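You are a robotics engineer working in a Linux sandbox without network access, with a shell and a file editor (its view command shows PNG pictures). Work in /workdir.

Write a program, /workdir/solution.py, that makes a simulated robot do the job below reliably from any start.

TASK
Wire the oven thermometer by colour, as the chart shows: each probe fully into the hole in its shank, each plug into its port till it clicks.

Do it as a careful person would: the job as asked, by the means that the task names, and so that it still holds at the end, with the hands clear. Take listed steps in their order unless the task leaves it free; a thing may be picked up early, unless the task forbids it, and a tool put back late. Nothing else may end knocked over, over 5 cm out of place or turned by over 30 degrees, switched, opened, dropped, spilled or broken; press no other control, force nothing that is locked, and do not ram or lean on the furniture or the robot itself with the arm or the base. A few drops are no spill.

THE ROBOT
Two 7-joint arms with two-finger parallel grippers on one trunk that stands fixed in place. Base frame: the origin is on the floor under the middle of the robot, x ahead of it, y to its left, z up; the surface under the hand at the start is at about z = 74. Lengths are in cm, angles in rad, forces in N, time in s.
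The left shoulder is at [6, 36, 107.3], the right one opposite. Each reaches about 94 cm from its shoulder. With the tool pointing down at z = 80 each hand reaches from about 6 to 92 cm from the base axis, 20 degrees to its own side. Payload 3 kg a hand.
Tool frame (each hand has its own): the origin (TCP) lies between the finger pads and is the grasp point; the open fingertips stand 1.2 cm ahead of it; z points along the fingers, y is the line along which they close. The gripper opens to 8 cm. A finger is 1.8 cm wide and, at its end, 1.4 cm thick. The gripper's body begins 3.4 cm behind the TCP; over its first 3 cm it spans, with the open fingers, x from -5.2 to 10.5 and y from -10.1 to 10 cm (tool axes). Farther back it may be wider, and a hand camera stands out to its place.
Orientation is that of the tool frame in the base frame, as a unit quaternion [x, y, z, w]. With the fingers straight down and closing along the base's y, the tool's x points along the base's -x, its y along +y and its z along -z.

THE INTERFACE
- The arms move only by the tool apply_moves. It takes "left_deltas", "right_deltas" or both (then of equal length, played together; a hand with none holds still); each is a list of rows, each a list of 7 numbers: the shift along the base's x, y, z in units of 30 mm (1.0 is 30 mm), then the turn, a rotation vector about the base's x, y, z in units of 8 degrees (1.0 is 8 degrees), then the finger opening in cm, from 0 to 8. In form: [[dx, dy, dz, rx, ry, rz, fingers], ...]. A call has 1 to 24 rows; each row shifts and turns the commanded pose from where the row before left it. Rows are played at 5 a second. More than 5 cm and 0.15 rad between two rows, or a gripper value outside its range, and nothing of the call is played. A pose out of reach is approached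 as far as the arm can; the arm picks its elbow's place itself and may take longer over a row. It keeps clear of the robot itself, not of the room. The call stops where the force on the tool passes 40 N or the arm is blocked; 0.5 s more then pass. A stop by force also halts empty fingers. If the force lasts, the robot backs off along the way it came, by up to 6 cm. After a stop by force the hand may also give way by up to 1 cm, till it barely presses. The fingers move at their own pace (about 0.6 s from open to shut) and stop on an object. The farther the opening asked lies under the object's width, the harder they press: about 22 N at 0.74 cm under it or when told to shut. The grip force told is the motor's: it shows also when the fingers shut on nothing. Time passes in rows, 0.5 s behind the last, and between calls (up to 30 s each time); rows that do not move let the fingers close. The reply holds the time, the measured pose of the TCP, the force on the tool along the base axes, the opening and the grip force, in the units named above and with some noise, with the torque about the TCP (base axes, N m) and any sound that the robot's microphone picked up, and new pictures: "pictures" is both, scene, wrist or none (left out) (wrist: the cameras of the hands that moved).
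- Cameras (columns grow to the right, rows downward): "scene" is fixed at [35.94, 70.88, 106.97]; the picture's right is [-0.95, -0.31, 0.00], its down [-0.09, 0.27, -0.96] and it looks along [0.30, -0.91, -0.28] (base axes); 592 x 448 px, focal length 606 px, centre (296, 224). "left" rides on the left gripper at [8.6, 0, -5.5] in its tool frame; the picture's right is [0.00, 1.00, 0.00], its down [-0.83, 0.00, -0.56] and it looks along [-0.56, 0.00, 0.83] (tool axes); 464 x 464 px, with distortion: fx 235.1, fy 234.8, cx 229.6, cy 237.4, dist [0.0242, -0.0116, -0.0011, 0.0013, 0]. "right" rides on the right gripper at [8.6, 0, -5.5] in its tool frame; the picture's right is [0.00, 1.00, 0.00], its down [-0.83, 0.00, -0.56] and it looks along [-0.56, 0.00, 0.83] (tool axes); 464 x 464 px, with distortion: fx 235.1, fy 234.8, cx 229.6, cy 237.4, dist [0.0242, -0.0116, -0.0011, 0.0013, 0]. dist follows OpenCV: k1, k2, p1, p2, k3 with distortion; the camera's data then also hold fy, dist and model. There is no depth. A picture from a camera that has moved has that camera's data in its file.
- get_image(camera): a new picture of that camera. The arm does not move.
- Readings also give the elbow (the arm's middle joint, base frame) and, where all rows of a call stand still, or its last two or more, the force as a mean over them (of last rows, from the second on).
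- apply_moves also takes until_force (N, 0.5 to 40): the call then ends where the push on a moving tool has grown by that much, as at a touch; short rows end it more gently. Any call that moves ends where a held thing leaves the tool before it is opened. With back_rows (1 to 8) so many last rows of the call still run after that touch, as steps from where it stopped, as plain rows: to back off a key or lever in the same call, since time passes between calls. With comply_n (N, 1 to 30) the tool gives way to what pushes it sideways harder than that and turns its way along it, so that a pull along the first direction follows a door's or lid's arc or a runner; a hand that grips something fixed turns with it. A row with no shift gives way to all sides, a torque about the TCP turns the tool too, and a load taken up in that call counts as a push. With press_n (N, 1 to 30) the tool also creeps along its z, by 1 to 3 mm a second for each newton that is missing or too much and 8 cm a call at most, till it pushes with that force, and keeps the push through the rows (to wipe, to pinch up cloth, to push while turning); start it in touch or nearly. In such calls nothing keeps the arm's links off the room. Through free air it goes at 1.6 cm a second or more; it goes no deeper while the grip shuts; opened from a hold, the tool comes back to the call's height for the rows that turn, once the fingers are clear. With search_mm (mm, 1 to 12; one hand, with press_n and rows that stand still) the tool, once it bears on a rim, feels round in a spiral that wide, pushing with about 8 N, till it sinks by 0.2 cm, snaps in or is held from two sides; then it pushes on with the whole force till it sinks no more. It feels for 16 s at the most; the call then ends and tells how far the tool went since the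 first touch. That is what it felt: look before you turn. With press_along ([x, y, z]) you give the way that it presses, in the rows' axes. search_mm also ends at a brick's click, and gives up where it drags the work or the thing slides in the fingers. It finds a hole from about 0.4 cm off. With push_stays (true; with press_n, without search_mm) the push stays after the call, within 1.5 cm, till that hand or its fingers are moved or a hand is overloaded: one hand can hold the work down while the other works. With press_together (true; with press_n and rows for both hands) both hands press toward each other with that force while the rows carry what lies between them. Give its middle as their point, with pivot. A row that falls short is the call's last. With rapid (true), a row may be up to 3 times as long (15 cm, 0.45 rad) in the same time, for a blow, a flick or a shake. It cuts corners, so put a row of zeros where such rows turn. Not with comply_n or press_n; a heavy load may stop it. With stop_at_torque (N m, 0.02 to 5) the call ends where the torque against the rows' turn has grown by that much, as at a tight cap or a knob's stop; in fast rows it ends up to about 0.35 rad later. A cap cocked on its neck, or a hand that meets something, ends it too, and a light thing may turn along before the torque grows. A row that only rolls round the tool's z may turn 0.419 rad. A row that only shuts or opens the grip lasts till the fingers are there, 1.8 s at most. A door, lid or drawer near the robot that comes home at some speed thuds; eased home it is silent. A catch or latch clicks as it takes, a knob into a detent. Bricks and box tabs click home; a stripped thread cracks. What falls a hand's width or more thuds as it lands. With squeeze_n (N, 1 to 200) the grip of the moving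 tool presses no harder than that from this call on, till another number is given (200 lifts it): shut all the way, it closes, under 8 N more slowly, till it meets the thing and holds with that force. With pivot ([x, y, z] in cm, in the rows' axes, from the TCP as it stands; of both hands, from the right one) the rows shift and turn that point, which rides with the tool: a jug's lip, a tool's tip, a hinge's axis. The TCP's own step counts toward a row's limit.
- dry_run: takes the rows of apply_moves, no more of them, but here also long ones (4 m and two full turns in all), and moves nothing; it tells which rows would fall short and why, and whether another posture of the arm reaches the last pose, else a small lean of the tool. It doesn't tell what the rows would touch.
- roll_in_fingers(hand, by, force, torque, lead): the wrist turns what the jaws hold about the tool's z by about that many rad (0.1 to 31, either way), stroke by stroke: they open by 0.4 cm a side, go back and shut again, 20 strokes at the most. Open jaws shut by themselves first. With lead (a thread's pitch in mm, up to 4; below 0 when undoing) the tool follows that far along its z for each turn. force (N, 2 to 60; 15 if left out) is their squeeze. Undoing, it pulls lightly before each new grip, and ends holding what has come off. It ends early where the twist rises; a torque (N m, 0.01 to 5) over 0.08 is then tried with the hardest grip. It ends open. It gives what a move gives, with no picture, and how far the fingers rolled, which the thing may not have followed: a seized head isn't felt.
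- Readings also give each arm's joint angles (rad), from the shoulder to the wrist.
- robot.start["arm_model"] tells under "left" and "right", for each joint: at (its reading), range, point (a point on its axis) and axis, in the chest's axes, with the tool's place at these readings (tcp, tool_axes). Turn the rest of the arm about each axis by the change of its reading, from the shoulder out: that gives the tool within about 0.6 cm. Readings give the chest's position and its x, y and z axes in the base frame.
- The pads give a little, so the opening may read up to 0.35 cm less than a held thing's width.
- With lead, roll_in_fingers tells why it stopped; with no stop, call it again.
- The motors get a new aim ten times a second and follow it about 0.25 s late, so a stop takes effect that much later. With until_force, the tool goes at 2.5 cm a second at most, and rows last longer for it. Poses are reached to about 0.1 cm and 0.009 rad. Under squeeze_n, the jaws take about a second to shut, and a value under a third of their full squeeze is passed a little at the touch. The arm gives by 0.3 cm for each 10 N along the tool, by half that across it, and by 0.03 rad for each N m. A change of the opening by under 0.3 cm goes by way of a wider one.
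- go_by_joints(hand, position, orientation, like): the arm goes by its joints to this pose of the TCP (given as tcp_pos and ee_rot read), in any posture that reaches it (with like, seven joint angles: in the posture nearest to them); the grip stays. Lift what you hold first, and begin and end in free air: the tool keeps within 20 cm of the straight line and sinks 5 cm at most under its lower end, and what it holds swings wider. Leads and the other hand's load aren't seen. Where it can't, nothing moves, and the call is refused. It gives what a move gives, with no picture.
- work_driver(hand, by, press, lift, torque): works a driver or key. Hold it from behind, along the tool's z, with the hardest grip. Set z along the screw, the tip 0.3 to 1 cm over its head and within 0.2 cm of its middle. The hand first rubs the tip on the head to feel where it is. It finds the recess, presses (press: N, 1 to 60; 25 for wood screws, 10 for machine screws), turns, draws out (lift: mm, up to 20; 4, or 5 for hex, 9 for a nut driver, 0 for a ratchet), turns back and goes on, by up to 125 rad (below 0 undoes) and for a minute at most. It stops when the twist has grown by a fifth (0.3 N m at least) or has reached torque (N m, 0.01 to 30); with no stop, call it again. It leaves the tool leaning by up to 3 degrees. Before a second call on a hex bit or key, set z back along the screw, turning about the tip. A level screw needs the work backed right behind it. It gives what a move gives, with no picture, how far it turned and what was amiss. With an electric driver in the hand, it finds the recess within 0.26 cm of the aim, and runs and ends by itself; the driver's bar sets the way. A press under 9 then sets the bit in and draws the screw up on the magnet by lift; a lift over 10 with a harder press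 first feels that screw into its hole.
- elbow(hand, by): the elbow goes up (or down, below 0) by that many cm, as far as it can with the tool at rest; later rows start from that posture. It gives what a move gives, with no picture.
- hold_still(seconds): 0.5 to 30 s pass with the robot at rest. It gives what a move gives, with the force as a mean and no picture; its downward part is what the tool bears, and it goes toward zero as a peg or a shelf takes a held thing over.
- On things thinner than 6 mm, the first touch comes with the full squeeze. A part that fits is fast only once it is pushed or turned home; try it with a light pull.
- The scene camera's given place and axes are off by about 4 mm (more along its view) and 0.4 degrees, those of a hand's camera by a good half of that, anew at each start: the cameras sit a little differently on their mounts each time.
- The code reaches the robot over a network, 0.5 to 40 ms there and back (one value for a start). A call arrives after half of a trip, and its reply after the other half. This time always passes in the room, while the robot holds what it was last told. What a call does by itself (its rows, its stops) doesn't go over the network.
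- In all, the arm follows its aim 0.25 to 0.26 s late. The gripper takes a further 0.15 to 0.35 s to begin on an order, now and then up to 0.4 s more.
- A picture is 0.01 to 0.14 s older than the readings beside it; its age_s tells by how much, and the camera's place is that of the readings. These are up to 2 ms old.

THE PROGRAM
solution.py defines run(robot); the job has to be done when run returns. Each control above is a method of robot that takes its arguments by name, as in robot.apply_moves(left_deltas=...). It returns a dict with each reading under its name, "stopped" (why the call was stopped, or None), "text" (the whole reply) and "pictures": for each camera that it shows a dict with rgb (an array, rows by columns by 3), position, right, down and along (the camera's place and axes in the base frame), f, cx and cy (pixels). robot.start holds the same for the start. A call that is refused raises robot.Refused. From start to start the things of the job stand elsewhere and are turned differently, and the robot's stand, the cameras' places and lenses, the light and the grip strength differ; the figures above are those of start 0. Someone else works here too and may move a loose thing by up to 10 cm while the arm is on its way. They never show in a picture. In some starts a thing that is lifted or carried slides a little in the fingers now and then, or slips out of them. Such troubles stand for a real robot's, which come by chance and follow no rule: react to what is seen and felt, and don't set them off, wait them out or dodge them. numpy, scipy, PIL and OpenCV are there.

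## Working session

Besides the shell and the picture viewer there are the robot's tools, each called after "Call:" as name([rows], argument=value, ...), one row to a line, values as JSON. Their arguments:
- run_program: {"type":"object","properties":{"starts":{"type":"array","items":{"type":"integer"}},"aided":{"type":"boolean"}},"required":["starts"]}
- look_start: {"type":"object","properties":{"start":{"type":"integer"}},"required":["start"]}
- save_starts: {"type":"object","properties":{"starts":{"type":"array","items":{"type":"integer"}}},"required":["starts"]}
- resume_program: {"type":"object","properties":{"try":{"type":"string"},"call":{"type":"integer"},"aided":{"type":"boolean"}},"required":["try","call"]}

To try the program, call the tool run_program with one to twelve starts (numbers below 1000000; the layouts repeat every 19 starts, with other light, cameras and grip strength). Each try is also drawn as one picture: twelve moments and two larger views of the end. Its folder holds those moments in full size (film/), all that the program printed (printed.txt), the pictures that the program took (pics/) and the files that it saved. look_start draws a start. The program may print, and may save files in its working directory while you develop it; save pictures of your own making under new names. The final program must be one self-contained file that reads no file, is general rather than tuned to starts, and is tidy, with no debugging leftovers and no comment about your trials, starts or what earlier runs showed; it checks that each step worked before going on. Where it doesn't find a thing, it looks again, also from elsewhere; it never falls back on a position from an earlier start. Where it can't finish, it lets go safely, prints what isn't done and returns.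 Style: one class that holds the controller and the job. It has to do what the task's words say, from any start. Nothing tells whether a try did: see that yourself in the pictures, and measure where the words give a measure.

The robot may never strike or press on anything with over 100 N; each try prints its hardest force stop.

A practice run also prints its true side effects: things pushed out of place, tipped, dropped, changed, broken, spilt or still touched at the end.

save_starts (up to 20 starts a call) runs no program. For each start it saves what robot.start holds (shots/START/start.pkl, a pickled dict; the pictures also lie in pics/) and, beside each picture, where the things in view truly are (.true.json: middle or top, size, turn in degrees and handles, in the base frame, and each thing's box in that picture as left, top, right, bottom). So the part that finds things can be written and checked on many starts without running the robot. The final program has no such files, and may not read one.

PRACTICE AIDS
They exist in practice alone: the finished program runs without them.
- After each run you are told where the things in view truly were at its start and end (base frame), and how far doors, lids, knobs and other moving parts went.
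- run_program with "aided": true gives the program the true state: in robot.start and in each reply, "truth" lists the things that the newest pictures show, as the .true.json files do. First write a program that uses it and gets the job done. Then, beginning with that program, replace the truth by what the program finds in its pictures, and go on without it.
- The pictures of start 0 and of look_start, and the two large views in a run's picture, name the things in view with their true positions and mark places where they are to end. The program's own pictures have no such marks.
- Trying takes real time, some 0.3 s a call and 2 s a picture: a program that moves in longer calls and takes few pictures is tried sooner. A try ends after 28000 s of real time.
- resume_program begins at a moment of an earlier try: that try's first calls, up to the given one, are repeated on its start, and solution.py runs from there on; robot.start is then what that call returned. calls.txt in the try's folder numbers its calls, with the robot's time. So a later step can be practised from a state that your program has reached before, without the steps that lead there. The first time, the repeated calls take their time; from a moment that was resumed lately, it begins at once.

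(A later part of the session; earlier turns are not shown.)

Call:
run_program(starts=[89,108,58,77,60,52,49,50,54,56,40,45], aided=true)

```text
start 89: the program ran to its end; ended at 748 s after 436 calls; force stops 0; side effects: none; picture: runs/027_start89/film.png
truly, at the start (base frame, cm): red probe lead middle [81.5, 22.8, 74.2]; red plug middle [71.0, 33.1, 74.6], turned 52.0 degrees; red probe middle [69.7, 29.0, 74.6], turned 51.0 degrees; yellow probe lead middle [70.3, 14.9, 76.0]; yellow plug middle [57.2, 20.1, 74.6], turned 73.0 degrees; yellow probe middle [57.6, 15.8, 74.6], turned 73.0 degrees; green probe lead middle [76.5, -17.3, 74.2]; green plug middle [63.8, -9.9, 74.6], turned 70.0 degrees; green probe middle [63.9, -14.2, 74.6], turned 70.0 degrees; blue probe lead middle [63.9, -33.7, 74.2]; blue plug middle [52.9, -23.9, 74.6], turned 55.0 degrees; blue probe middle [52.0, -28.1, 74.6], turned 55.0 degrees; blue-tied lamb shank middle [79.3, -9.1, 77.2], turned 0.0 degrees; red tomato half middle [63.5, 45.3, 75.7], turned 90.0 degrees; oven thermometer middle [64.5, 3.2, 75.6], turned -88.0 degrees; yellow tomato half middle [70.1, 45.3, 75.7], turned 90.0 degrees
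truly, at the end (base frame, cm): red probe lead middle [73.7, 7.4, 81.4]; red plug middle [66.0, 7.9, 78.4], turned -150.0 degrees; red probe middle [76.2, 11.3, 80.6], turned 48.0 degrees; yellow probe lead middle [74.5, 4.9, 79.9]; yellow plug middle [66.2, 4.9, 78.3], turned -152.0 degrees; yellow probe middle [76.0, 4.4, 80.6], turned 113.0 degrees; green probe lead middle [72.7, 0.4, 81.6]; green plug middle [66.3, 1.8, 78.3], turned 61.0 degrees; green probe middle [76.1, -2.4, 80.6], turned 94.0 degrees; blue probe lead middle [74.4, -7.6, 80.8]; blue plug middle [66.4, -1.3, 78.3], turned 59.0 degrees; blue probe middle [76.2, -9.1, 80.6], turned 107.0 degrees; red tomato half middle [63.5, 45.3, 75.7], turned 90.0 degrees; yellow tomato half middle [63.5, 52.1, 75.7], turned 90.0 degrees; yellow tomato half middle [70.1, 45.3, 75.7], turned 90.0 degrees; green tea towel middle [48.8, -54.1, 76.0], its own corners [[49.5, -39.9, 74.1], [41.2, -53.7, 74.1], [58.4, -62.7, 74.1], [52.0, -46.0, 74.3]], 23% lying open
Done: all four probes and plugs are in.

start 108: the program ran to its end; ended at 745 s after 431 calls; force stops 0; side effects: none; picture: runs/027_start108/film.png
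truly, at the start (base frame, cm): red probe lead middle [81.5, 22.8, 74.2]; red plug middle [71.1, 33.0, 74.6], turned 52.0 degrees; red probe middle [69.8, 28.9, 74.6], turned 51.0 degrees; yellow probe lead middle [70.3, 14.8, 76.0]; yellow plug middle [57.2, 20.1, 74.6], turned 73.0 degrees; yellow probe middle [57.6, 15.8, 74.6], turned 73.0 degrees; green probe lead middle [76.5, -17.4, 74.2]; green plug middle [63.8, -9.9, 74.6], turned 70.0 degrees; green probe middle [63.9, -14.2, 74.6], turned 70.0 degrees; blue probe lead middle [63.9, -33.8, 74.2]; blue plug middle [52.9, -23.9, 74.6], turned 55.0 degrees; blue probe middle [52.0, -28.1, 74.6], turned 55.0 degrees; red tomato half middle [63.5, 45.3, 75.7], turned 90.0 degrees; yellow tomato half middle [70.1, 45.3, 75.7], turned 90.0 degrees; yellow tomato half middle [63.5, 52.1, 75.7], turned 90.0 degrees; oven thermometer middle [64.5, 3.1, 75.6], turned -88.0 degrees
truly, at the end (base frame, cm): red probe lead middle [74.8, 12.4, 82.1]; red plug middle [66.1, 7.7, 78.3], turned -152.0 degrees; red probe middle [76.1, 11.1, 80.9], turned 84.0 degrees; yellow probe lead middle [74.7, 5.0, 79.9]; yellow plug middle [66.2, 4.6, 78.3], turned -143.0 degrees; yellow probe middle [76.2, 4.4, 80.6], turned 112.0 degrees; green probe lead middle [72.8, 0.8, 81.4]; green plug middle [66.2, 1.5, 78.3], turned 66.0 degrees; green probe middle [76.1, -2.4, 80.6], turned 94.0 degrees; blue probe lead middle [72.2, -6.7, 80.5]; blue plug middle [66.2, -1.6, 78.4], turned 60.0 degrees; blue probe middle [76.2, -9.2, 80.6], turned 104.0 degrees; red tomato half middle [63.5, 45.3, 75.7], turned 90.0 degrees; yellow tomato half middle [63.5, 52.1, 75.7], turned 90.0 degrees; yellow tomato half middle [70.1, 45.3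, 75.7], turned 90.0 degrees; green tea towel middle [48.8, -54.1, 76.0], its own corners [[49.5, -39.9, 74.1], [41.2, -53.8, 74.1], [58.3, -62.8, 74.1], [52.0, -46.0, 74.3]], 23% lying open
Not done: the red probe is in, but may not be fully home.

start 58: the program ran to its end; ended at 708 s after 403 calls; force stops 0; side effects: none; picture: runs/027_start58/film.png
truly, at the start (base frame, cm): red probe lead middle [75.6, 34.0, 74.2]; red plug middle [61.8, 39.2, 74.6], turned 77.0 degrees; red probe middle [62.4, 34.9, 74.6], turned 77.0 degrees; yellow probe lead middle [78.1, 24.6, 74.2]; yellow plug middle [64.7, 29.7, 74.6], turned 68.0 degrees; yellow probe middle [64.6, 25.4, 74.6], turned 67.0 degrees; green probe lead middle [62.6, 2.4, 75.5]; green plug middle [51.7, -6.2, 74.6], turned 129.0 degrees; green probe middle [55.5, -8.3, 74.6], turned 129.0 degrees; blue probe lead middle [76.3, -16.8, 74.2]; blue plug middle [62.0, -20.3, 74.6], turned 111.0 degrees; blue probe middle [64.9, -23.5, 74.6], turned 111.0 degrees; oven thermometer middle [62.7, 7.5, 75.6], turned -84.0 degrees; red-tied lamb shank middle [79.0, 16.8, 77.2], turned -1.0 degrees; yellow-tied lamb shank middle [78.9, 10.0, 77.2], turned -1.0 degrees; red tomato half middle [63.5, 50.3, 75.7], turned 90.0 degrees
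truly, at the end (base frame, cm): red probe lead middle [73.9, 18.9, 80.1]; red plug middle [64.0, 12.3, 78.3], turned -152.0 degrees; red probe middle [75.9, 16.8, 80.6], turned 47.0 degrees; yellow probe lead middle [69.9, 9.6, 80.3]; yellow plug middle [64.3, 9.2, 78.3], turned -93.0 degrees; yellow probe middle [75.7, 9.9, 80.6], turned -171.0 degrees; green probe lead middle [67.9, 8.1, 82.3]; green plug middle [64.6, 6.1, 78.3], turned 147.0 degrees; green probe middle [75.6, 3.2, 80.9], turned 97.0 degrees; blue probe lead middle [71.9, 2.9, 83.6]; blue plug middle [64.9, 3.0, 78.3], turned -38.0 degrees; blue probe middle [76.1, -1.8, 80.7], turned 135.0 degrees; red tomato half middle [63.5, 50.3, 75.7], turned 90.0 degrees; yellow tomato half middle [63.5, 57.1, 75.7], turned 90.0 degrees; yellow tomato half middle [70.1, 50.3, 75.7], turned 90.0 degrees; green tea towel middle [48.8, -49.1, 76.0], its own corners [[49.5, -34.9, 74.1], [41.2, -48.7, 74.1], [58.4, -57.7, 74.1], [52.0, -41.0, 74.3]], 23% lying open
Not done: the green probe is in, but may not be fully home; the blue probe snapped home, but was not seen standing at the end.

start 77: the program ran to its end; ended at 629 s after 357 calls; force stops 0; side effects: none; picture: runs/027_start77/film.png
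truly, at the start (base frame, cm): red probe lead middle [75.6, 34.0, 74.2]; red plug middle [61.8, 39.2, 74.6], turned 77.0 degrees; red probe middle [62.4, 34.9, 74.6], turned 77.0 degrees; yellow probe lead middle [78.1, 24.6, 74.2]; yellow plug middle [64.7, 29.7, 74.6], turned 68.0 degrees; yellow probe middle [64.6, 25.4, 74.6], turned 67.0 degrees; green probe lead middle [62.6, 2.4, 75.5]; green plug middle [51.7, -6.2, 74.6], turned 129.0 degrees; green probe middle [55.5, -8.3, 74.6], turned 129.0 degrees; blue probe lead middle [76.3, -16.8, 74.2]; blue plug middle [62.0, -20.3, 74.6], turned 111.0 degrees; blue probe middle [64.9, -23.5, 74.6], turned 111.0 degrees; blue-tied lamb shank middle [78.7, -3.6, 77.2], turned -1.0 degrees; oven thermometer middle [62.7, 7.5, 75.6], turned -84.0 degrees; green-tied lamb shank middle [78.8, 3.2, 77.2], turned -1.0 degrees; red tomato half middle [63.5, 50.3, 75.7], turned 90.0 degrees
truly, at the end (base frame, cm): red probe lead middle [73.9, 18.8, 80.1]; red plug middle [63.9, 12.2, 78.3], turned -152.0 degrees; red probe middle [75.8, 16.8, 80.6], turned 46.0 degrees; yellow probe lead middle [72.2, 11.8, 81.2]; yellow plug middle [64.2, 9.1, 78.3], turned -92.0 degrees; yellow probe middle [75.7, 9.9, 80.6], turned 130.0 degrees; green probe lead middle [68.3, 8.0, 82.3]; green plug middle [64.6, 6.0, 78.3], turned 147.0 degrees; green probe middle [75.6, 3.2, 80.9], turned 95.0 degrees; blue probe lead middle [71.6, 1.9, 82.8]; blue plug middle [64.9, 2.9, 78.3], turned -29.0 degrees; blue probe middle [75.9, -2.5, 80.7], turned 135.0 degrees; red tomato half middle [63.5, 50.3, 75.7], turned 90.0 degrees; yellow tomato half middle [70.1, 50.3, 75.7], turned 90.0 degrees; green tea towel middle [48.8, -49.1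, 76.0], its own corners [[49.5, -34.9, 74.1], [41.2, -48.7, 74.1], [58.4, -57.7, 74.1], [52.0, -41.0, 74.3]], 23% lying open; slate board middle [73.5, 53.7, 74.3], turned -90.0 degrees
Not done: the green probe is in, but may not be fully home; the blue probe snapped home, but was not seen standing at the end.

start 60: the program ran to its end; ended at 630 s after 371 calls; force stops 0; side effects: none; picture: runs/027_start60/film.png
truly, at the start (base frame, cm): red probe lead middle [68.5, 28.4, 74.3]; red plug middle [55.9, 36.1, 74.6], turned 66.0 degrees; red probe middle [55.9, 31.6, 74.6], turned 70.0 degrees; yellow probe lead middle [59.4, 24.2, 74.3]; yellow plug middle [44.9, 21.9, 74.6], turned 105.0 degrees; yellow probe middle [47.5, 18.5, 74.6], turned 106.0 degrees; green probe lead middle [64.2, -4.0, 77.5]; green plug middle [52.1, -10.5, 74.6], turned 126.0 degrees; green probe middle [55.7, -12.8, 74.6], turned 126.0 degrees; blue probe lead middle [58.7, -22.9, 74.2]; blue plug middle [44.4, -26.5, 74.6], turned 111.0 degrees; blue probe middle [47.3, -29.6, 74.6], turned 111.0 degrees; red-tied lamb shank middle [75.3, 9.8, 77.2], turned -5.0 degrees; yellow tomato half middle [65.1, 45.3, 75.7], turned 90.0 degrees; red tomato half middle [58.5, 45.3, 75.7], turned 90.0 degrees; blue-tied lamb shank middle [73.7, -10.5, 77.2], turned -5.0 degrees
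truly, at the end (base frame, cm): red probe lead middle [64.3, 7.4, 79.8]; red plug middle [59.5, 5.7, 78.3], turned -140.0 degrees; red probe middle [72.1, 10.0, 80.6], turned 44.0 degrees; yellow probe lead middle [68.1, 5.7, 81.4]; yellow plug middle [59.8, 2.6, 78.3], turned 115.0 degrees; yellow probe middle [71.6, 3.2, 80.6], turned -75.0 degrees; green probe lead middle [68.0, -8.3, 82.8]; green plug middle [60.1, -0.5, 78.3], turned 64.0 degrees; green probe middle [71.1, -3.4, 80.6], turned 89.0 degrees; blue probe lead middle [64.6, -5.8, 80.7]; blue plug middle [60.3, -3.6, 78.3], turned 37.0 degrees; blue probe middle [70.5, -10.3, 80.6], turned 135.0 degrees; red tomato half middle [58.5, 45.3, 75.7], turned 90.0 degrees; yellow tomato half middle [65.1, 45.3, 75.7], turned 90.0 degrees; yellow tomato half middle [58.5, 52.1, 75.7], turned 90.0 degrees; goat cheese round middle [71.8, 45.3, 75.7], turned -120.0 degrees
Not done: the blue plug is in, but may not be fully home.

start 52: the program ran to its end; ended at 557 s after 314 calls; force stops 0; side effects: none; picture: runs/027_start52/film.png
truly, at the start (base frame, cm): red probe lead middle [55.9, 20.6, 74.2]; red plug middle [44.9, 30.4, 74.6], turned 56.0 degrees; red probe middle [43.9, 26.2, 74.6], turned 56.0 degrees; yellow probe lead middle [63.8, 16.4, 74.3]; yellow plug middle [49.5, 18.2, 74.6], turned 82.0 degrees; yellow probe middle [50.6, 14.0, 74.6], turned 82.0 degrees; green probe lead middle [52.3, -12.2, 74.2]; green plug middle [39.0, -10.0, 74.6], turned 121.0 degrees; green probe middle [42.4, -12.6, 74.6], turned 121.0 degrees; blue probe lead middle [57.8, -30.9, 74.2]; blue plug middle [43.8, -26.3, 74.6], turned 79.0 degrees; blue probe middle [44.6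, -30.6, 74.6], turned 79.0 degrees; red-tied lamb shank middle [68.2, 9.2, 77.2], turned 2.0 degrees; yellow-tied lamb shank middle [68.4, 2.4, 77.2], turned 2.0 degrees; goat cheese round middle [66.8, 45.3, 75.7], turned -120.0 degrees; yellow tomato half middle [60.1, 45.3, 75.7], turned 90.0 degrees
truly, at the end (base frame, cm): red probe lead middle [62.5, 10.5, 79.7]; red plug middle [53.2, 4.4, 78.3], turned -62.0 degrees; red probe middle [65.0, 9.0, 80.6], turned 46.0 degrees; yellow probe lead middle [62.9, 7.0, 81.4]; yellow plug middle [53.8, 1.4, 78.3], turned -60.0 degrees; yellow probe middle [65.1, 2.2, 80.6], turned 114.0 degrees; green probe lead middle [60.6, -6.8, 83.0]; green plug middle [54.4, -1.7, 78.3], turned 60.0 degrees; green probe middle [65.5, -4.6, 80.6], turned 96.0 degrees; blue probe lead middle [61.2, -8.6, 82.2]; blue plug middle [55.0, -4.7, 78.3], turned -28.0 degrees; blue probe middle [65.7, -11.4, 80.6], turned -173.0 degrees; red tomato half middle [53.5, 45.3, 75.7], turned 90.0 degrees; yellow tomato half middle [60.1, 45.3, 75.7], turned 90.0 degrees; yellow tomato half middle [53.5, 52.1, 75.7], turned 90.0 degrees; goat cheese round middle [66.8, 45.3, 75.7], turned -120.0 degrees
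Done: all four probes and plugs are in.

start 49: the program ran to its end; ended at 712 s after 412 calls; force stops 0; side effects: none; picture: runs/027_start49/film.png
truly, at the start (base frame, cm): red probe lead middle [53.4, 22.8, 74.2]; red plug middle [41.7, 21.5, 74.6], turned 68.0 degrees; red probe middle [41.7, 17.2, 74.6], turned 68.0 degrees; yellow probe lead middle [68.0, 23.8, 74.2]; yellow plug middle [53.3, 25.2, 74.6], turned 92.0 degrees; yellow probe middle [55.1, 21.2, 74.6], turned 92.0 degrees; green probe lead middle [52.3, -12.4, 74.2]; green plug middle [39.4, -5.3, 74.6], turned 86.0 degrees; green probe middle [40.7, -9.4, 74.6], turned 86.0 degrees; blue probe lead middle [56.9, -34.5, 74.2]; blue plug middle [44.0, -27.3, 74.6], turned 68.0 degrees; blue probe middle [44.0, -31.6, 74.6], turned 68.0 degrees; yellow tomato half middle [60.1, 45.3, 75.7], turned 90.0 degrees; goat cheese round middle [66.8, 45.3, 75.7], turned -120.0 degrees; red-tied lamb shank middle [69.1, 9.7, 77.2], turned -3.0 degrees; red tomato half middle [53.5, 45.3, 75.7], turned 90.0 degrees
truly, at the end (base frame, cm): red probe lead middle [58.6, 7.4, 80.0]; red plug middle [53.7, 3.5, 78.3], turned 51.0 degrees; red probe middle [66.0, 9.8, 80.6], turned 46.0 degrees; yellow probe lead middle [62.7, 2.5, 79.7]; yellow plug middle [53.5, 0.4, 78.3], turned -149.0 degrees; yellow probe middle [65.6, 3.0, 80.6], turned 108.0 degrees; green probe lead middle [62.3, -8.6, 81.9]; green plug middle [53.3, -2.7, 78.3], turned 90.0 degrees; green probe middle [65.2, -3.8, 80.6], turned 90.0 degrees; blue probe lead middle [62.7, -10.0, 81.1]; blue plug middle [53.2, -5.8, 78.3], turned 63.0 degrees; blue probe middle [64.7, -10.5, 80.6], turned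 96.0 degrees; yellow tomato half middle [60.1, 45.3, 75.7], turned 90.0 degrees; slate board middle [63.5, 48.7, 74.3], turned -90.0 degrees; green tea towel middle [38.8, -54.1, 76.0], its own corners [[39.5, -39.9, 74.1], [31.2, -53.7, 74.1], [48.4, -62.7, 74.1], [42.0, -46.0, 74.3]], 23% lying open; serving tray middle [65.5, -52.5, 75.2], turned -90.0 degrees
Done: all four probes and plugs are in.

start 50: the program ran to its end; ended at 600 s after 333 calls; force stops 0; side effects: none; picture: runs/027_start50/film.png
truly, at the start (base frame, cm): red probe lead middle [58.9, 29.8, 74.2]; red plug middle [44.4, 32.3, 74.6], turned 88.0 degrees; red probe middle [45.8, 28.2, 74.6], turned 88.0 degrees; yellow probe lead middle [71.9, 24.6, 74.2]; yellow plug middle [57.2, 25.7, 74.6], turned 93.0 degrees; yellow probe middle [59.0, 21.8, 74.6], turned 93.0 degrees; green probe lead middle [57.9, -5.7, 74.2]; green plug middle [45.1, 1.5, 74.6], turned 85.0 degrees; green probe middle [46.3, -2.6, 74.6], turned 85.0 degrees; blue probe lead middle [66.4, -13.9, 74.2]; blue plug middle [51.7, -14.9, 74.6], turned 121.0 degrees; blue probe middle [55.2, -17.4, 74.6], turned 121.0 degrees; blue-tied lamb shank middle [74.3, -4.1, 77.2], turned 0.0 degrees; oven thermometer middle [58.7, 4.3, 75.6], turned -82.0 degrees; green-tied lamb shank middle [74.3, 2.7, 77.2], turned 0.0 degrees; red tomato half middle [58.5, 50.3, 75.7], turned 90.0 degrees
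truly, at the end (base frame, cm): red probe lead middle [69.0, 17.2, 79.9]; red plug middle [59.7, 9.1, 78.3], turned 18.0 degrees; red probe middle [71.1, 16.3, 80.6], turned 44.0 degrees; yellow probe lead middle [65.2, 9.5, 80.7]; yellow plug middle [60.2, 6.1, 78.3], turned -38.0 degrees; yellow probe middle [71.1, 9.4, 80.6], turned 113.0 degrees; green probe lead middle [68.6, 0.0, 80.9]; green plug middle [60.6, 3.0, 78.5], turned 121.0 degrees; green probe middle [71.1, 2.6, 80.6], turned 94.0 degrees; blue probe lead middle [69.9, -5.8, 80.3]; blue plug middle [61.1, 0.0, 78.3], turned 151.0 degrees; blue probe middle [71.1, -4.3, 80.6], turned 135.0 degrees; red tomato half middle [58.5, 50.3, 75.7], turned 90.0 degrees; yellow tomato half middle [65.1, 50.3, 75.7], turned 90.0 degrees; yellow tomato half middle [58.5, 57.1, 75.7], turned 90.0 degrees; green tea towel middle [43.8, -49.1, 76.0], its own corners [[44.5, -34.9, 74.1], [36.2, -48.7, 74.1], [53.4, -57.7, 74.1], [47.0, -41.0, 74.3]], 23% lying open
Not done: the green plug is in, but may not be fully home.

start 54: the program ran to its end; ended at 736 s after 414 calls; force stops 0; side effects: none; picture: runs/027_start54/film.png
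truly, at the start (base frame, cm): red probe lead middle [80.1, 36.5, 74.2]; red plug middle [66.5, 30.9, 74.6], turned 120.0 degrees; red probe middle [69.9, 28.3, 74.6], turned 118.0 degrees; yellow probe lead middle [63.0, 23.0, 74.2]; yellow plug middle [48.6, 20.1, 74.6], turned 109.0 degrees; yellow probe middle [51.4, 16.8, 74.6], turned 109.0 degrees; green probe lead middle [69.0, -23.5, 74.3]; green plug middle [58.6, -13.0, 74.6], turned 52.0 degrees; green probe middle [57.4, -17.1, 74.6], turned 52.0 degrees; blue probe lead middle [73.6, -25.4, 74.3]; blue plug middle [59.2, -28.7, 74.6], turned 111.0 degrees; blue probe middle [62.0, -31.9, 74.6], turned 110.0 degrees; blue-tied lamb shank middle [74.4, -10.4, 77.2], turned -3.0 degrees; green-tied lamb shank middle [74.7, -3.6, 77.2], turned -3.0 degrees; oven thermometer middle [58.5, 0.8, 75.6], turned -88.0 degrees; roasting tin middle [74.6, -0.3, 75.4], turned -93.0 degrees
truly, at the end (base frame, cm): red probe lead middle [61.5, 6.1, 77.1]; red plug middle [60.1, 5.5, 78.3], turned 22.0 degrees; red probe middle [61.6, 23.4, 74.7], turned -48.0 degrees; yellow probe lead middle [69.0, 7.0, 80.3]; yellow plug middle [60.2, 2.4, 78.3], turned -70.0 degrees; yellow probe middle [72.0, 3.4, 80.6], turned 114.0 degrees; green probe lead middle [68.4, -5.3, 80.3]; green plug middle [60.3, -0.7, 78.4], turned -28.0 degrees; green probe middle [71.6, -3.5, 80.6], turned 4.0 degrees; blue probe lead middle [67.4, -6.8, 81.0]; blue plug middle [60.4, -3.8, 78.3], turned -30.0 degrees; blue probe middle [71.2, -10.1, 80.6], turned 135.0 degrees; red tomato half middle [58.5, 45.3, 75.7], turned 90.0 degrees; yellow tomato half middle [65.1, 45.3, 75.7], turned 90.0 degrees; yellow tomato half middle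 [58.5, 52.1, 75.7], turned 90.0 degrees; red tomato half middle [65.1, 52.1, 75.7], turned 90.0 degrees
Not done: the red probe is in, but may not be fully home.

start 56: the program ran to its end; ended at 680 s after 377 calls; force stops 0; side effects: none; picture: runs/027_start56/film.png
truly, at the start (base frame, cm): red probe lead middle [81.2, 33.5, 74.2]; red plug middle [66.5, 31.6, 74.6], turned 105.0 degrees; red probe middle [69.1, 28.1, 74.6], turned 105.0 degrees; yellow probe lead middle [60.0, 16.8, 74.2]; yellow plug middle [45.6, 16.0, 74.6], turned 93.0 degrees; yellow probe middle [47.5, 12.1, 74.6], turned 93.0 degrees; green probe lead middle [59.1, -26.9, 74.3]; green plug middle [49.2, -15.9, 74.6], turned 52.0 degrees; green probe middle [48.1, -20.1, 74.6], turned 55.0 degrees; blue probe lead middle [63.6, -31.8, 74.3]; blue plug middle [49.7, -26.8, 74.6], turned 70.0 degrees; blue probe middle [50.4, -31.0, 74.6], turned 78.0 degrees; blue-tied lamb shank middle [72.8, -10.7, 77.2], turned -1.0 degrees; red-tied lamb shank middle [73.0, 9.7, 77.2], turned -1.0 degrees; oven thermometer middle [56.2, -2.3, 75.6], turned -105.0 degrees; green-tied lamb shank middle [72.9, -3.9, 77.2], turned -1.0 degrees
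truly, at the end (base frame, cm): red probe lead middle [70.6, 8.5, 80.8]; red plug middle [59.3, 1.9, 78.3], turned -58.0 degrees; red probe middle [69.6, 9.6, 80.6], turned 52.0 degrees; yellow probe lead middle [67.1, 2.0, 80.4]; yellow plug middle [58.4, -1.1, 78.3], turned -152.0 degrees; yellow probe middle [69.8, 2.8, 80.6], turned 113.0 degrees; green probe lead middle [68.0, -9.8, 82.0]; green plug middle [57.6, -4.1, 78.3], turned 61.0 degrees; green probe middle [69.8, -4.0, 80.6], turned 94.0 degrees; blue probe lead middle [65.1, -10.2, 80.3]; blue plug middle [56.7, -7.0, 78.3], turned 127.0 degrees; blue probe middle [69.6, -10.7, 80.6], turned 133.0 degrees; red tomato half middle [58.5, 45.3, 75.7], turned 90.0 degrees; yellow tomato half middle [65.1, 45.3, 75.7], turned 90.0 degrees; green tea towel middle [43.8, -54.1, 76.0], its own corners [[44.5, -39.9, 74.1], [36.2, -53.7, 74.1], [53.4, -62.7, 74.1], [47.0, -46.0, 74.3]], 23% lying open; yellow tomato half middle [58.5, 52.1, 75.7], turned 90.0 degrees
Done: all four probes and plugs are in.

start 40: the program ran to its end; ended at 641 s after 358 calls; force stops 0; side effects: none; picture: runs/027_start40/film.png
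truly, at the start (base frame, cm): red probe lead middle [56.5, 25.4, 74.5]; red plug middle [43.8, 31.5, 74.6], turned 64.0 degrees; red probe middle [43.5, 27.2, 74.6], turned 64.0 degrees; yellow probe lead middle [68.1, 36.1, 74.2]; yellow plug middle [54.2, 31.3, 74.6], turned 116.0 degrees; yellow probe middle [57.4, 28.4, 74.6], turned 116.0 degrees; green probe lead middle [56.6, -14.3, 74.2]; green plug middle [41.9, -15.2, 74.6], turned 101.0 degrees; green probe middle [44.2, -18.8, 74.6], turned 101.0 degrees; blue probe lead middle [68.4, -24.2, 74.2]; blue plug middle [54.9, -18.1, 74.6], turned 73.0 degrees; blue probe middle [55.3, -22.4, 74.6], turned 73.0 degrees; blue-tied lamb shank middle [69.5, -4.8, 77.2], turned 1.0 degrees; green-tied lamb shank middle [69.3, 2.0, 77.2], turned 1.0 degrees; oven thermometer middle [54.5, 8.4, 75.6], turned -88.0 degrees; red-tied lamb shank middle [69.1, 15.6, 77.2], turned 1.0 degrees
truly, at the end (base frame, cm): red probe lead middle [65.7, 17.9, 80.3]; red plug middle [55.6, 13.2, 78.4], turned 28.0 degrees; red probe middle [65.9, 15.3, 80.6], turned 46.0 degrees; yellow probe lead middle [63.1, 9.6, 81.1]; yellow plug middle [55.7, 10.1, 78.3], turned -150.0 degrees; yellow probe middle [66.1, 8.4, 80.6], turned -167.0 degrees; green probe lead middle [64.1, 3.1, 79.9]; green plug middle [55.9, 7.0, 78.3], turned 61.0 degrees; green probe middle [66.3, 1.7, 80.6], turned 96.0 degrees; blue probe lead middle [66.0, -3.2, 81.3]; blue plug middle [56.1, 3.9, 78.3], turned 62.0 degrees; blue probe middle [66.4, -5.0, 80.6], turned 135.0 degrees; red tomato half middle [53.5, 50.3, 75.7], turned 90.0 degrees; yellow tomato half middle [60.1, 50.3, 75.7], turned 90.0 degrees; yellow tomato half middle [53.5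, 57.1, 75.7], turned 90.0 degrees; goat cheese round middle [66.8, 50.3, 75.7], turned -120.0 degrees
Done: all four probes and plugs are in.

start 45: the program ran to its end; ended at 615 s after 352 calls; force stops 0; side effects: none; picture: runs/027_start45/film.png
truly, at the start (base frame, cm): red probe lead middle [61.9, 24.0, 74.2]; red plug middle [47.0, 23.2, 74.6], turned 114.0 degrees; red probe middle [50.1, 20.2, 74.6], turned 114.0 degrees; yellow probe lead middle [59.6, 5.7, 74.2]; yellow plug middle [48.3, 5.8, 74.6], turned 61.0 degrees; yellow probe middle [47.7, 1.6, 74.6], turned 61.0 degrees; green probe lead middle [66.2, -28.0, 74.2]; green plug middle [51.6, -26.4, 74.6], turned 91.0 degrees; green probe middle [53.2, -30.4, 74.6], turned 91.0 degrees; blue probe lead middle [72.2, -37.3, 74.2]; blue plug middle [57.5, -38.3, 74.6], turned 101.0 degrees; blue probe middle [59.8, -41.9, 74.6], turned 101.0 degrees; red-tied lamb shank middle [68.6, 1.4, 77.2], turned 3.0 degrees; yellow tomato half middle [60.1, 35.3, 75.7], turned 90.0 degrees; red tomato half middle [53.5, 35.3, 75.7], turned 90.0 degrees; goat cheese round middle [66.8, 35.3, 75.7], turned -120.0 degrees
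truly, at the end (base frame, cm): red probe lead middle [63.5, 2.3, 80.0]; red plug middle [54.7, -6.3, 78.4], turned -152.0 degrees; red probe middle [65.4, 1.2, 80.6], turned 75.0 degrees; yellow probe lead middle [59.3, -2.2, 80.1]; yellow plug middle [54.7, -9.4, 78.3], turned 28.0 degrees; yellow probe middle [65.8, -5.5, 80.6], turned 112.0 degrees; green probe lead middle [64.4, -17.5, 81.9]; green plug middle [54.6, -12.6, 78.3], turned 149.0 degrees; green probe middle [66.2, -12.4, 80.6], turned 97.0 degrees; blue probe lead middle [65.8, -18.5, 81.2]; blue plug middle [54.6, -15.6, 78.3], turned 64.0 degrees; blue probe middle [66.5, -19.2, 80.6], turned 134.0 degrees; red tomato half middle [53.5, 35.3, 75.7], turned 90.0 degrees; yellow tomato half middle [60.1, 35.3, 75.7], turned 90.0 degrees; goat cheese round middle [66.8, 35.3, 75.7], turned -120.0 degrees; slate board middle [63.5, 38.7, 74.3], turned -90.0 degrees
Done: all four probes and plugs are in.
```

```bash
cd /workdir && python3 tools/brief.py 27 108 110 | head -3; python3 tools/brief.py 27 58 110 | sed -n '1p;4,7p'; python3 tools/brief.py 27 77 110| sed -n '1p;5,6p'; python3 tools/brief.py 27 50 110 | sed -n '1p;9p';  python3 tools/brief.py 27 54 110 | sed -n '1,4p;11p'; python3 tools/brief.py 27 60 110 | sed -n '1p;10p'; grep -H "shed\|spread\|MOVED" runs/027*/dev.txt | cut -c10-150
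```

```text
== 027_start108
table 74.01
<[29 61s] uncover red ((left yellow))> reloc1.15 L2  49:rr 0.91 reloc1.11 L2 61:rr 0.97 took1.16 C17/-45/5 T-0.6 C17/-76/0 T-0.7 <[74 135s] shed ((0.40 -45) (0.60 -75.60))> C17/-94/0 T-0.8 <[77 137s] shed ((0.40 -45) (0.60 -75.60) (0.50 -93.60))> C17/-0/0 T-1.2 <[80 141s] shed ((0.40 -45) (0.60 -75.60) (0.50 -93.60) (0.60 -0.00))> C17/-0/0 W29/102/6 fit0.72/0.64/0.23 p-0.1b3.06 sock0.28/0.71 sock0.41/0.14 sock0.28/0.71 C17/-0/0 T-1.1 C17/-22/0 T-0.6 <[99 170s] shed ((0.90 -0.00) (0.40 -21.60))> C17/-40/0 T-0.8 <[102 172s] shed ((0.90 -0.00) (0.40 -21.60) (0.70 -39.60))> C17/54/0 T-1.3 <[105 176s] shed ((0.90 -0.00) (0.40 -21.60) (0.70 -39.60) (0.80 54.00))> C17/-0/0 W29/102/6 fit0.71/0.67/1.52 p+1.0b3.07 sock0.43/0.06 sock0.31/0.05 sock0.43/0.06 aim0.13 met1.40 push(0.06,3.44,3N) <[119 201s] short left ([75.13 11.15 82.1 ] 0.02 46.05) ([75.22 11.14 83.06] 0.09 46.67) (0.80 0.94 -0.33 1.72 > push(0.13,3.52,18N) e18 e10 e8 209s] FAILED e True False
== 027_start58
 62:yr 0.96 reloc1.13 L2 74:yr 1.00 took1.14 C17/21/19 T1.1 C17/39/0 T1.4 <[87 156s] shed ((1.10 21.48) (1.20 39.48))> <[87 156s] no watcher> fitNone p-0.2b2.81 sock0.88/0.03 aim0.03 met-0.11 C17/39/0 T1.4 <[95 164s] no watcher> fitNone p-0.2b2.84 sock0.87/0.02 aim0.07 met-0.11 C17/39/0 T1.4 <[104 174s] no watcher> fitNone p-0.2b2.84 sock0.87/0.04 aim0.06 met-0.08 C17/39/0 T1.4 <[113 183s] no watcher> fitNone p-0.2b2.81 sock0.89/0.02 aim0.09 met-0.11 sear(0.25,-0.06,8N) 221s] FAILED  False False
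 132:yr 0.98 took1.22 C17/21/19 T1.1 C17/39/0 T1.5 <[145 254s] shed ((1.10 21.47) (1.30 39.47))> <[145 254s] no watcher> fitNone p-0.1b3.01 sock0.89/0.09 aim0.08 met1.36 push(0.04,3.63,2N) e1 268s] 
 depth 167:br 0.70 reloc1.10 L2 179:br 0.79 took1.12 C17/45/5 T2.3 W26/115/5 fit0.74/0.37/1.37 p+1.0b2.94 sock0.88/0.04 aim0.06 met0.11 C17/45/0 T- W26/115/5 fit0.74/0.37/0.63 p+1.2b3.01 sock0.85/0.01 aim0.10 met1.35 push(0.04,3.61,1N) e1 371s] 
219:gr 0.97 took1.12 C17/4/19 T- W29/102/6 fit0.69/0.55/-0.51 p+0.1b3.02 sock0.86/0.01 aim0.04 met1.31 push(0.09,3.37,3N) <[240 417s] short right ([74.75  3.09 82.06] 4.79 45.07) ([74.75  3.17 82.99] 4.77 45.48) (0.88 0.99 -0.52 1.52> push(0.04,3.56,19N) e19 e11 e11 425s] FAILED e True False
== 027_start77
 depth 120:br 0.73 reloc1.14 L2 132:br 0.88 took1.12 C17/45/5 T- W26/115/5 <[146 258s] short left ([ 52.    40.64 101.02] 0 0) ([ 51.53  40.29 101.19] -0.11 -0.11) (1.04 -0.42 -1.10 2.43> fit0.75/0.41/1.10 p+0.7b3.04 sock0.80/0.05 aim0.10 met1.39 push(0.11,3.60,3N) e1 273s] 
159:gr 0.99 took1.12 C17/4/19 T- W29/102/6 fit0.67/0.53/-0.04 p-0.1b3.01 sock0.80/0.03 aim0.04 met0.19 C17/4/0 T- W29/102/6 fit0.69/0.55/-0.45 p-0.2b2.96 sock0.83/0.05 aim0.03 met1.42 push(0.09,3.36,1N) <[193 340s] short right ([74.68  3.05 81.98] 4.50 45.34) ([74.69  3.06 83.05] 4.36 45.44) (0.89 0.99 -0.53 1.53> push(0.06,3.43,18N) e20 e11 e8 349s] FAILED e True False
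== 027_start50
 281:gl 0.92 took1.23 C11/62/5 T- W26/115/6 fit0.56/0.50/-0.88 p-0.1b1.60 sock1.00/0.03 aim0.04 met0.13 sear(0.10,1.14,-1N) e1 548s] FAILED g True False
== 027_start54
table 74.01
 33:rr 0.90 reloc1.11 L2 45:rr 0.96 took1.14 C17/-45/5 T- W26/115/4 fit0.76/0.64/0.70 p+0.3b3.07 sock0.36/1.35 sock0.32/0.71 sock0.36/1.35 C17/-45/0 T-1.7 W26/115/5 fit0.75/0.63/0.67 p+0.5b3.09 sock0.34/1.33 sock0.30/0.66 sock0.34/1.33 aim0.01 met1.00 push(0.11,1.04,1N) push(0.06,4.50,-0N) e1 <[82 153s] regripped [-0.03 -0.08 -5.56] False [-0.5 -0.2 -0.3]> e1 157s] FAILED e True False
 93:yr 0.75 CROWD reloc1.10 L2 105:yr 0.92 took1.14 C17/24/19 T- W29/78/4 fit0.55/0.54/1.05 p+0.5b2.90 sock0.85/0.03 aim0.06 met1.36 push(0.05,3.69,2N) e1 235s] 
<[410 726s] review ((red probe))> <[413 733s] review ()> <[414 736s] end cpu 27.87>
== 027_start60
335:bl 0.82 took1.12 C11/62/5 T-0.7 C11/37/0 T-1.8 <[347 590s] shed ((0.70 62) (1.80 36.80))> W26/115/6 fit0.58/0.36/5.21 p+3.3b1.82 sock1.00/0.10 aim0.03 met0.07 sear(0.11,0.96,1N) push(0.12,1.15,-2N) <[359 610s] short right ([59.47 -4.23 78.1 ] 37.06 48.64) ([59.56 -4.22 79.03] 37.27 49.08) (0.78 0.65 -0.22 1.> push(0.05,1.36,15N) e15 e10 e6 618s] FAILED g True False
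start108/dev.txt:[74 135s] shed ((0.40 -45) (0.60 -75.60))
start108/dev.txt:[77 137s] shed ((0.40 -45) (0.60 -75.60) (0.50 -93.60))
start108/dev.txt:[80 141s] shed ((0.40 -45) (0.60 -75.60) (0.50 -93.60) (0.60 -0.00))
start108/dev.txt:[99 170s] shed ((0.90 -0.00) (0.40 -21.60))
start108/dev.txt:[102 172s] shed ((0.90 -0.00) (0.40 -21.60) (0.70 -39.60))
start108/dev.txt:[105 176s] shed ((0.90 -0.00) (0.40 -21.60) (0.70 -39.60) (0.80 54.00))
start108/dev.txt:[118 199s] pushed [-0.03 -0.05] 3.44 False [-0.9  0.8  2.9]
start108/dev.txt:[119 201s] pushed [ 0.13 -0.  ] 3.52 True [-2.6  2.2 18.2]
start108/dev.txt:[181 295s] pushed [ 0.09 -0.  ] 3.51 True [ 1.1 -0.2  0.8]
start108/dev.txt:[228 379s] shed ((0.50 45) (1.80 16.20))
start108/dev.txt:[238 399s] pushed [0.11 0.03] 3.59 True [-0.2 -0.5  1.1]
start108/dev.txt:[243 407s] spread green
start108/dev.txt:[301 514s] pushed [0.03 0.02] 3.67 True [-1.3 -0.5  0.9]
start108/dev.txt:[401 678s] pushed [0.03 0.02] 1.35 True [ 0.1 -0.2  1.1]
start40/dev.txt:[53 98s] pushed [ 0.02 -0.06] 3.66 True [0.2 0.4 1.5]
start40/dev.txt:[75 132s] shed ((0.70 22.77) (0.50 47.97))
start40/dev.txt:[78 134s] shed ((0.70 22.77) (0.50 47.97) (inf 65.97))
start40/dev.txt:[151 270s] pushed [-0.08 -0.02] 3.63 True [-0.8  0.6  1.3]
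start40/dev.txt:[184 331s] pushed [ 0.17 -0.04] 3.65 True [-0.4 -1.1  1.5]
start40/dev.txt:[223 401s] pushed [ 0.13 -0.1 ] 3.62 True [-1.1 -0.9 -0.3]
start40/dev.txt:[265 472s] pushed [0.08 0.07] 1.29 True [-0.6  1.5 -0.5]
start45/dev.txt:[58 104s] shed ((0.40 -45) (3.10 -14.40))
start45/dev.txt:[68 123s] pushed [0.   0.05] 3.65 True [-1.  -0.6  1.8]
start45/dev.txt:[109 195s] pushed [-0.03 -0.03] 3.59 True [0.5 0.1 1.6]
start45/dev.txt:[142 252s] pushed [-0.11 -0.03] 3.65 True [ 0.  -0.3  0.2]
start45/dev.txt:[194 340s] pushed [ 0.02 -0.03] 3.59 True [ 0.6 -0.5  0.8]
start45/dev.txt:[345 600s] pushed [0.02 0.01] 1.40 True [ 0.7 -0.6 -0.3]
start49/dev.txt:[53 99s] pushed [0.07 0.02] 3.60 True [0.2 0.2 1. ]
start49/dev.txt:[145 256s] pushed [-0.05 -0.04] 3.66 True [-0.5 -0.1  0.7]
start49/dev.txt:[182 317s] shed ((0.60 45) (1.70 18.00))
start49/dev.txt:[221 374s] pushed [0.03 0.01] 3.65 True [0.  0.2 1.6]
start49/dev.txt:[259 442s] pushed [0.01 0.04] 3.53 True [1.3 0.2 0.5]
start49/dev.txt:[291 497s] pushed [0.   0.09] 1.39 True [-0.3 -0.3  0.6]
start49/dev.txt:[325 552s] shed ((0.90 -62) (1.70 -40.40))
start50/dev.txt:[53 103s] pushed [-0.07  0.08] 3.60 True [ 0.1 -0.5  1.6]
start50/dev.txt:[94 176s] pushed [-0.08 -0.02] 3.64 True [-0.4  1.2  0.7]
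start50/dev.txt:[142 264s] pushed [-0.04  0.02] 3.52 True [-0.2  0.   2.4]
start50/dev.txt:[181 334s] pushed [-0.01 -0.03] 3.62 True [-1.2  0.1  1.8]
start52/dev.txt:[53 99s] pushed [-0.04 -0.02] 3.60 True [0.7 0.9 1.8]
start52/dev.txt:[94 172s] pushed [-0.01  0.  ] 3.64 True [-0.8 -0.9  1.1]
start52/dev.txt:[137 246s] shed ((0.10 45) (1.10 81.00))
start52/dev.txt:[140 248s] shed ((0.10 45) (1.10 81.00) (1.40 99.00))
start52/dev.txt:[148 266s] pushed [ 0.02 -0.02] 3.61 True [ 0.9 -0.6  1.2]
start52/dev.txt:[187 336s] pushed [0.01 0.02] 3.55 True [-0.2 -0.2  0.8]
start52/dev.txt:[276 490s] pushed [ 0.03 -0.04] 1.38 True [ 0.  -0.7  0.2]
start54/dev.txt:[76 142s] pushed [-0.   -0.11] 1.04 False [-0.2 -0.6  1. ]
start54/dev.txt:[77 146s] pushed [-0.   -0.06] 4.50 False [-0.9 -0.1 -0.2]
start54/dev.txt:[125 232s] pushed [0.05 0.01] 3.69 True [-1.   0.6  1.7]
start54/dev.txt:[174 321s] pushed [-0.03 -0.01] 3.56 True [ 0.  -0.5  1.7]
start54/dev.txt:[239 427s] pushed [-0.09 -0.07] 3.60 True [ 0.9 -0.2  1.3]
start54/dev.txt:[311 552s] pushed [0.02 0.06] 1.45 True [ 0.3 -0.6  0. ]
start54/dev.txt:[405 717s] pushed [ 0.03 -0.06] 1.41 True [-0.4  0.2  0.5]
start56/dev.txt:[65 122s] pushed [-0.05 -0.19] 3.63 True [-1.1 -1.   0.6]
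start56/dev.txt:[119 212s] pushed [0.05 0.06] 3.61 True [-0.1 -0.8  1.7]
start56/dev.txt:[189 340s] pushed [-0.01  0.13] 3.64 True [0.2 0.4 0.9]
start56/dev.txt:[239 428s] pushed [ 0.09 -0.04] 3.53 True [0.8 0.2 0.2]
start56/dev.txt:[371 669s] pushed [0.01 0.02] 1.37 True [ 0.7 -0.7  0. ]
start58/dev.txt:[53 101s] pushed [-0.02 -0.04] 3.64 True [-1.   0.7  1.5]
start58/dev.txt:[87 156s] shed ((1.10 21.48) (1.20 39.48))
start58/dev.txt:[145 254s] shed ((1.10 21.47) (1.30 39.47))
start58/dev.txt:[151 264s] pushed [0.04 0.01] 3.63 True [0.5 0.3 1.9]
start58/dev.txt:[212 367s] pushed [ 0.02 -0.03] 3.61 True [ 0.4 -1.1  1.2]
start58/dev.txt:[239 415s] pushed [-0.05 -0.08] 3.37 False [-0.1 -0.8  2.7]
start58/dev.txt:[240 417s] pushed [-0.01  0.04] 3.56 True [-3.8 -4.4 18.8]
start58/dev.txt:[256 442s] MOVED blue-tied lamb shank [0.3 0.8 0. ]
start60/dev.txt:[53 99s] pushed [-0.14 -0.01] 3.57 True [-0.3  0.2  2.5]
start60/dev.txt:[94 170s] pushed [ 0.04 -0.04] 3.67 True [1.2 0.4 2.6]
start60/dev.txt:[140 247s] pushed [-0.18 -0.07] 3.51 True [ 0.4 -0.3  0.9]
start60/dev.txt:[218 371s] pushed [-0.06  0.08] 3.53 True [-0.8 -0.3  1.7]
start60/dev.txt:[272 454s] shed ((0.70 -62) (1.30 -48.80))
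start60/dev.txt:[283 484s] pushed [ 0.04 -0.11] 1.33 True [-0.4 -0.5  0. ]
start60/dev.txt:[347 590s] shed ((0.70 62) (1.80 36.80))
start60/dev.txt:[358 608s] pushed [-0.09 -0.08] 1.15 False [ 0.2  0.4 -2.5]
start60/dev.txt:[359 610s] pushed [ 0.02 -0.05] 1.36 True [-2.3 -0.7 14.6]
start77/dev.txt:[51 100s] pushed [ 0.   -0.01] 3.64 True [ 0.3 -0.3  1.5]
start77/dev.txt:[98 173s] shed ((1.10 21.37) (1.30 39.37))
start77/dev.txt:[104 184s] pushed [-0.03 -0.03] 3.67 True [-1.2  0.6  0.6]
start77/dev.txt:[152 269s] pushed [ 0.05 -0.1 ] 3.60 True [-2.3  0.8  2.6]
start77/dev.txt:[192 338s] pushed [-0.04  0.08] 3.36 False [0.6 0.  1. ]
start77/dev.txt:[193 340s] pushed [-0.02  0.06] 3.43 True [-4.9 -3.  18. ]
start77/dev.txt:[209 367s] MOVED blue-tied lamb shank [0.1 0.6 0. ]
start77/dev.txt:[247 435s] pushed [ 0.02 -0.02] 1.37 True [-0.4  0.8 -0.2]
start89/dev.txt:[84 150s] shed ((0.30 -45) (0.60 -77.40))
start89/dev.txt:[87 152s] shed ((0.30 -45) (0.60 -77.40) (0.60 -95.40))
start89/dev.txt:[90 156s] shed ((0.30 -45) (0.60 -77.40) (0.60 -95.40) (0.60 -1.80))
start89/dev.txt:[109 184s] shed ((0.80 -1.80) (0.60 -25.20))
start89/dev.txt:[112 186s] shed ((0.80 -1.80) (0.60 -25.20) (0.90 -43.20))
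start89/dev.txt:[115 190s] shed ((0.80 -1.80) (0.60 -25.20) (0.90 -43.20) (0.80 50.40))
start89/dev.txt:[128 214s] pushed [0.04 0.04] 3.64 True [-0.2  0.6  1. ]
start89/dev.txt:[158 267s] pushed [ 0.05 -0.07] 3.71 True [0.1 0.2 1.4]
start89/dev.txt:[199 335s] shed ((0.50 45) (inf 16.20))
start89/dev.txt:[209 355s] pushed [0.01 0.02] 3.64 True [-0.9  0.5  0.8]
start89/dev.txt:[214 364s] spread green
start89/dev.txt:[266 459s] pushed [0.08 0.12] 3.62 True [ 0.9 -0.2  1.7]
start89/dev.txt:[320 556s] pushed [ 0.06 -0.05] 1.41 True [0.2 0.  2.3]
start89/dev.txt:[401 688s] pushed [-0.03 -0.03] 1.31 True [-0.5 -0.6  0.3]
```

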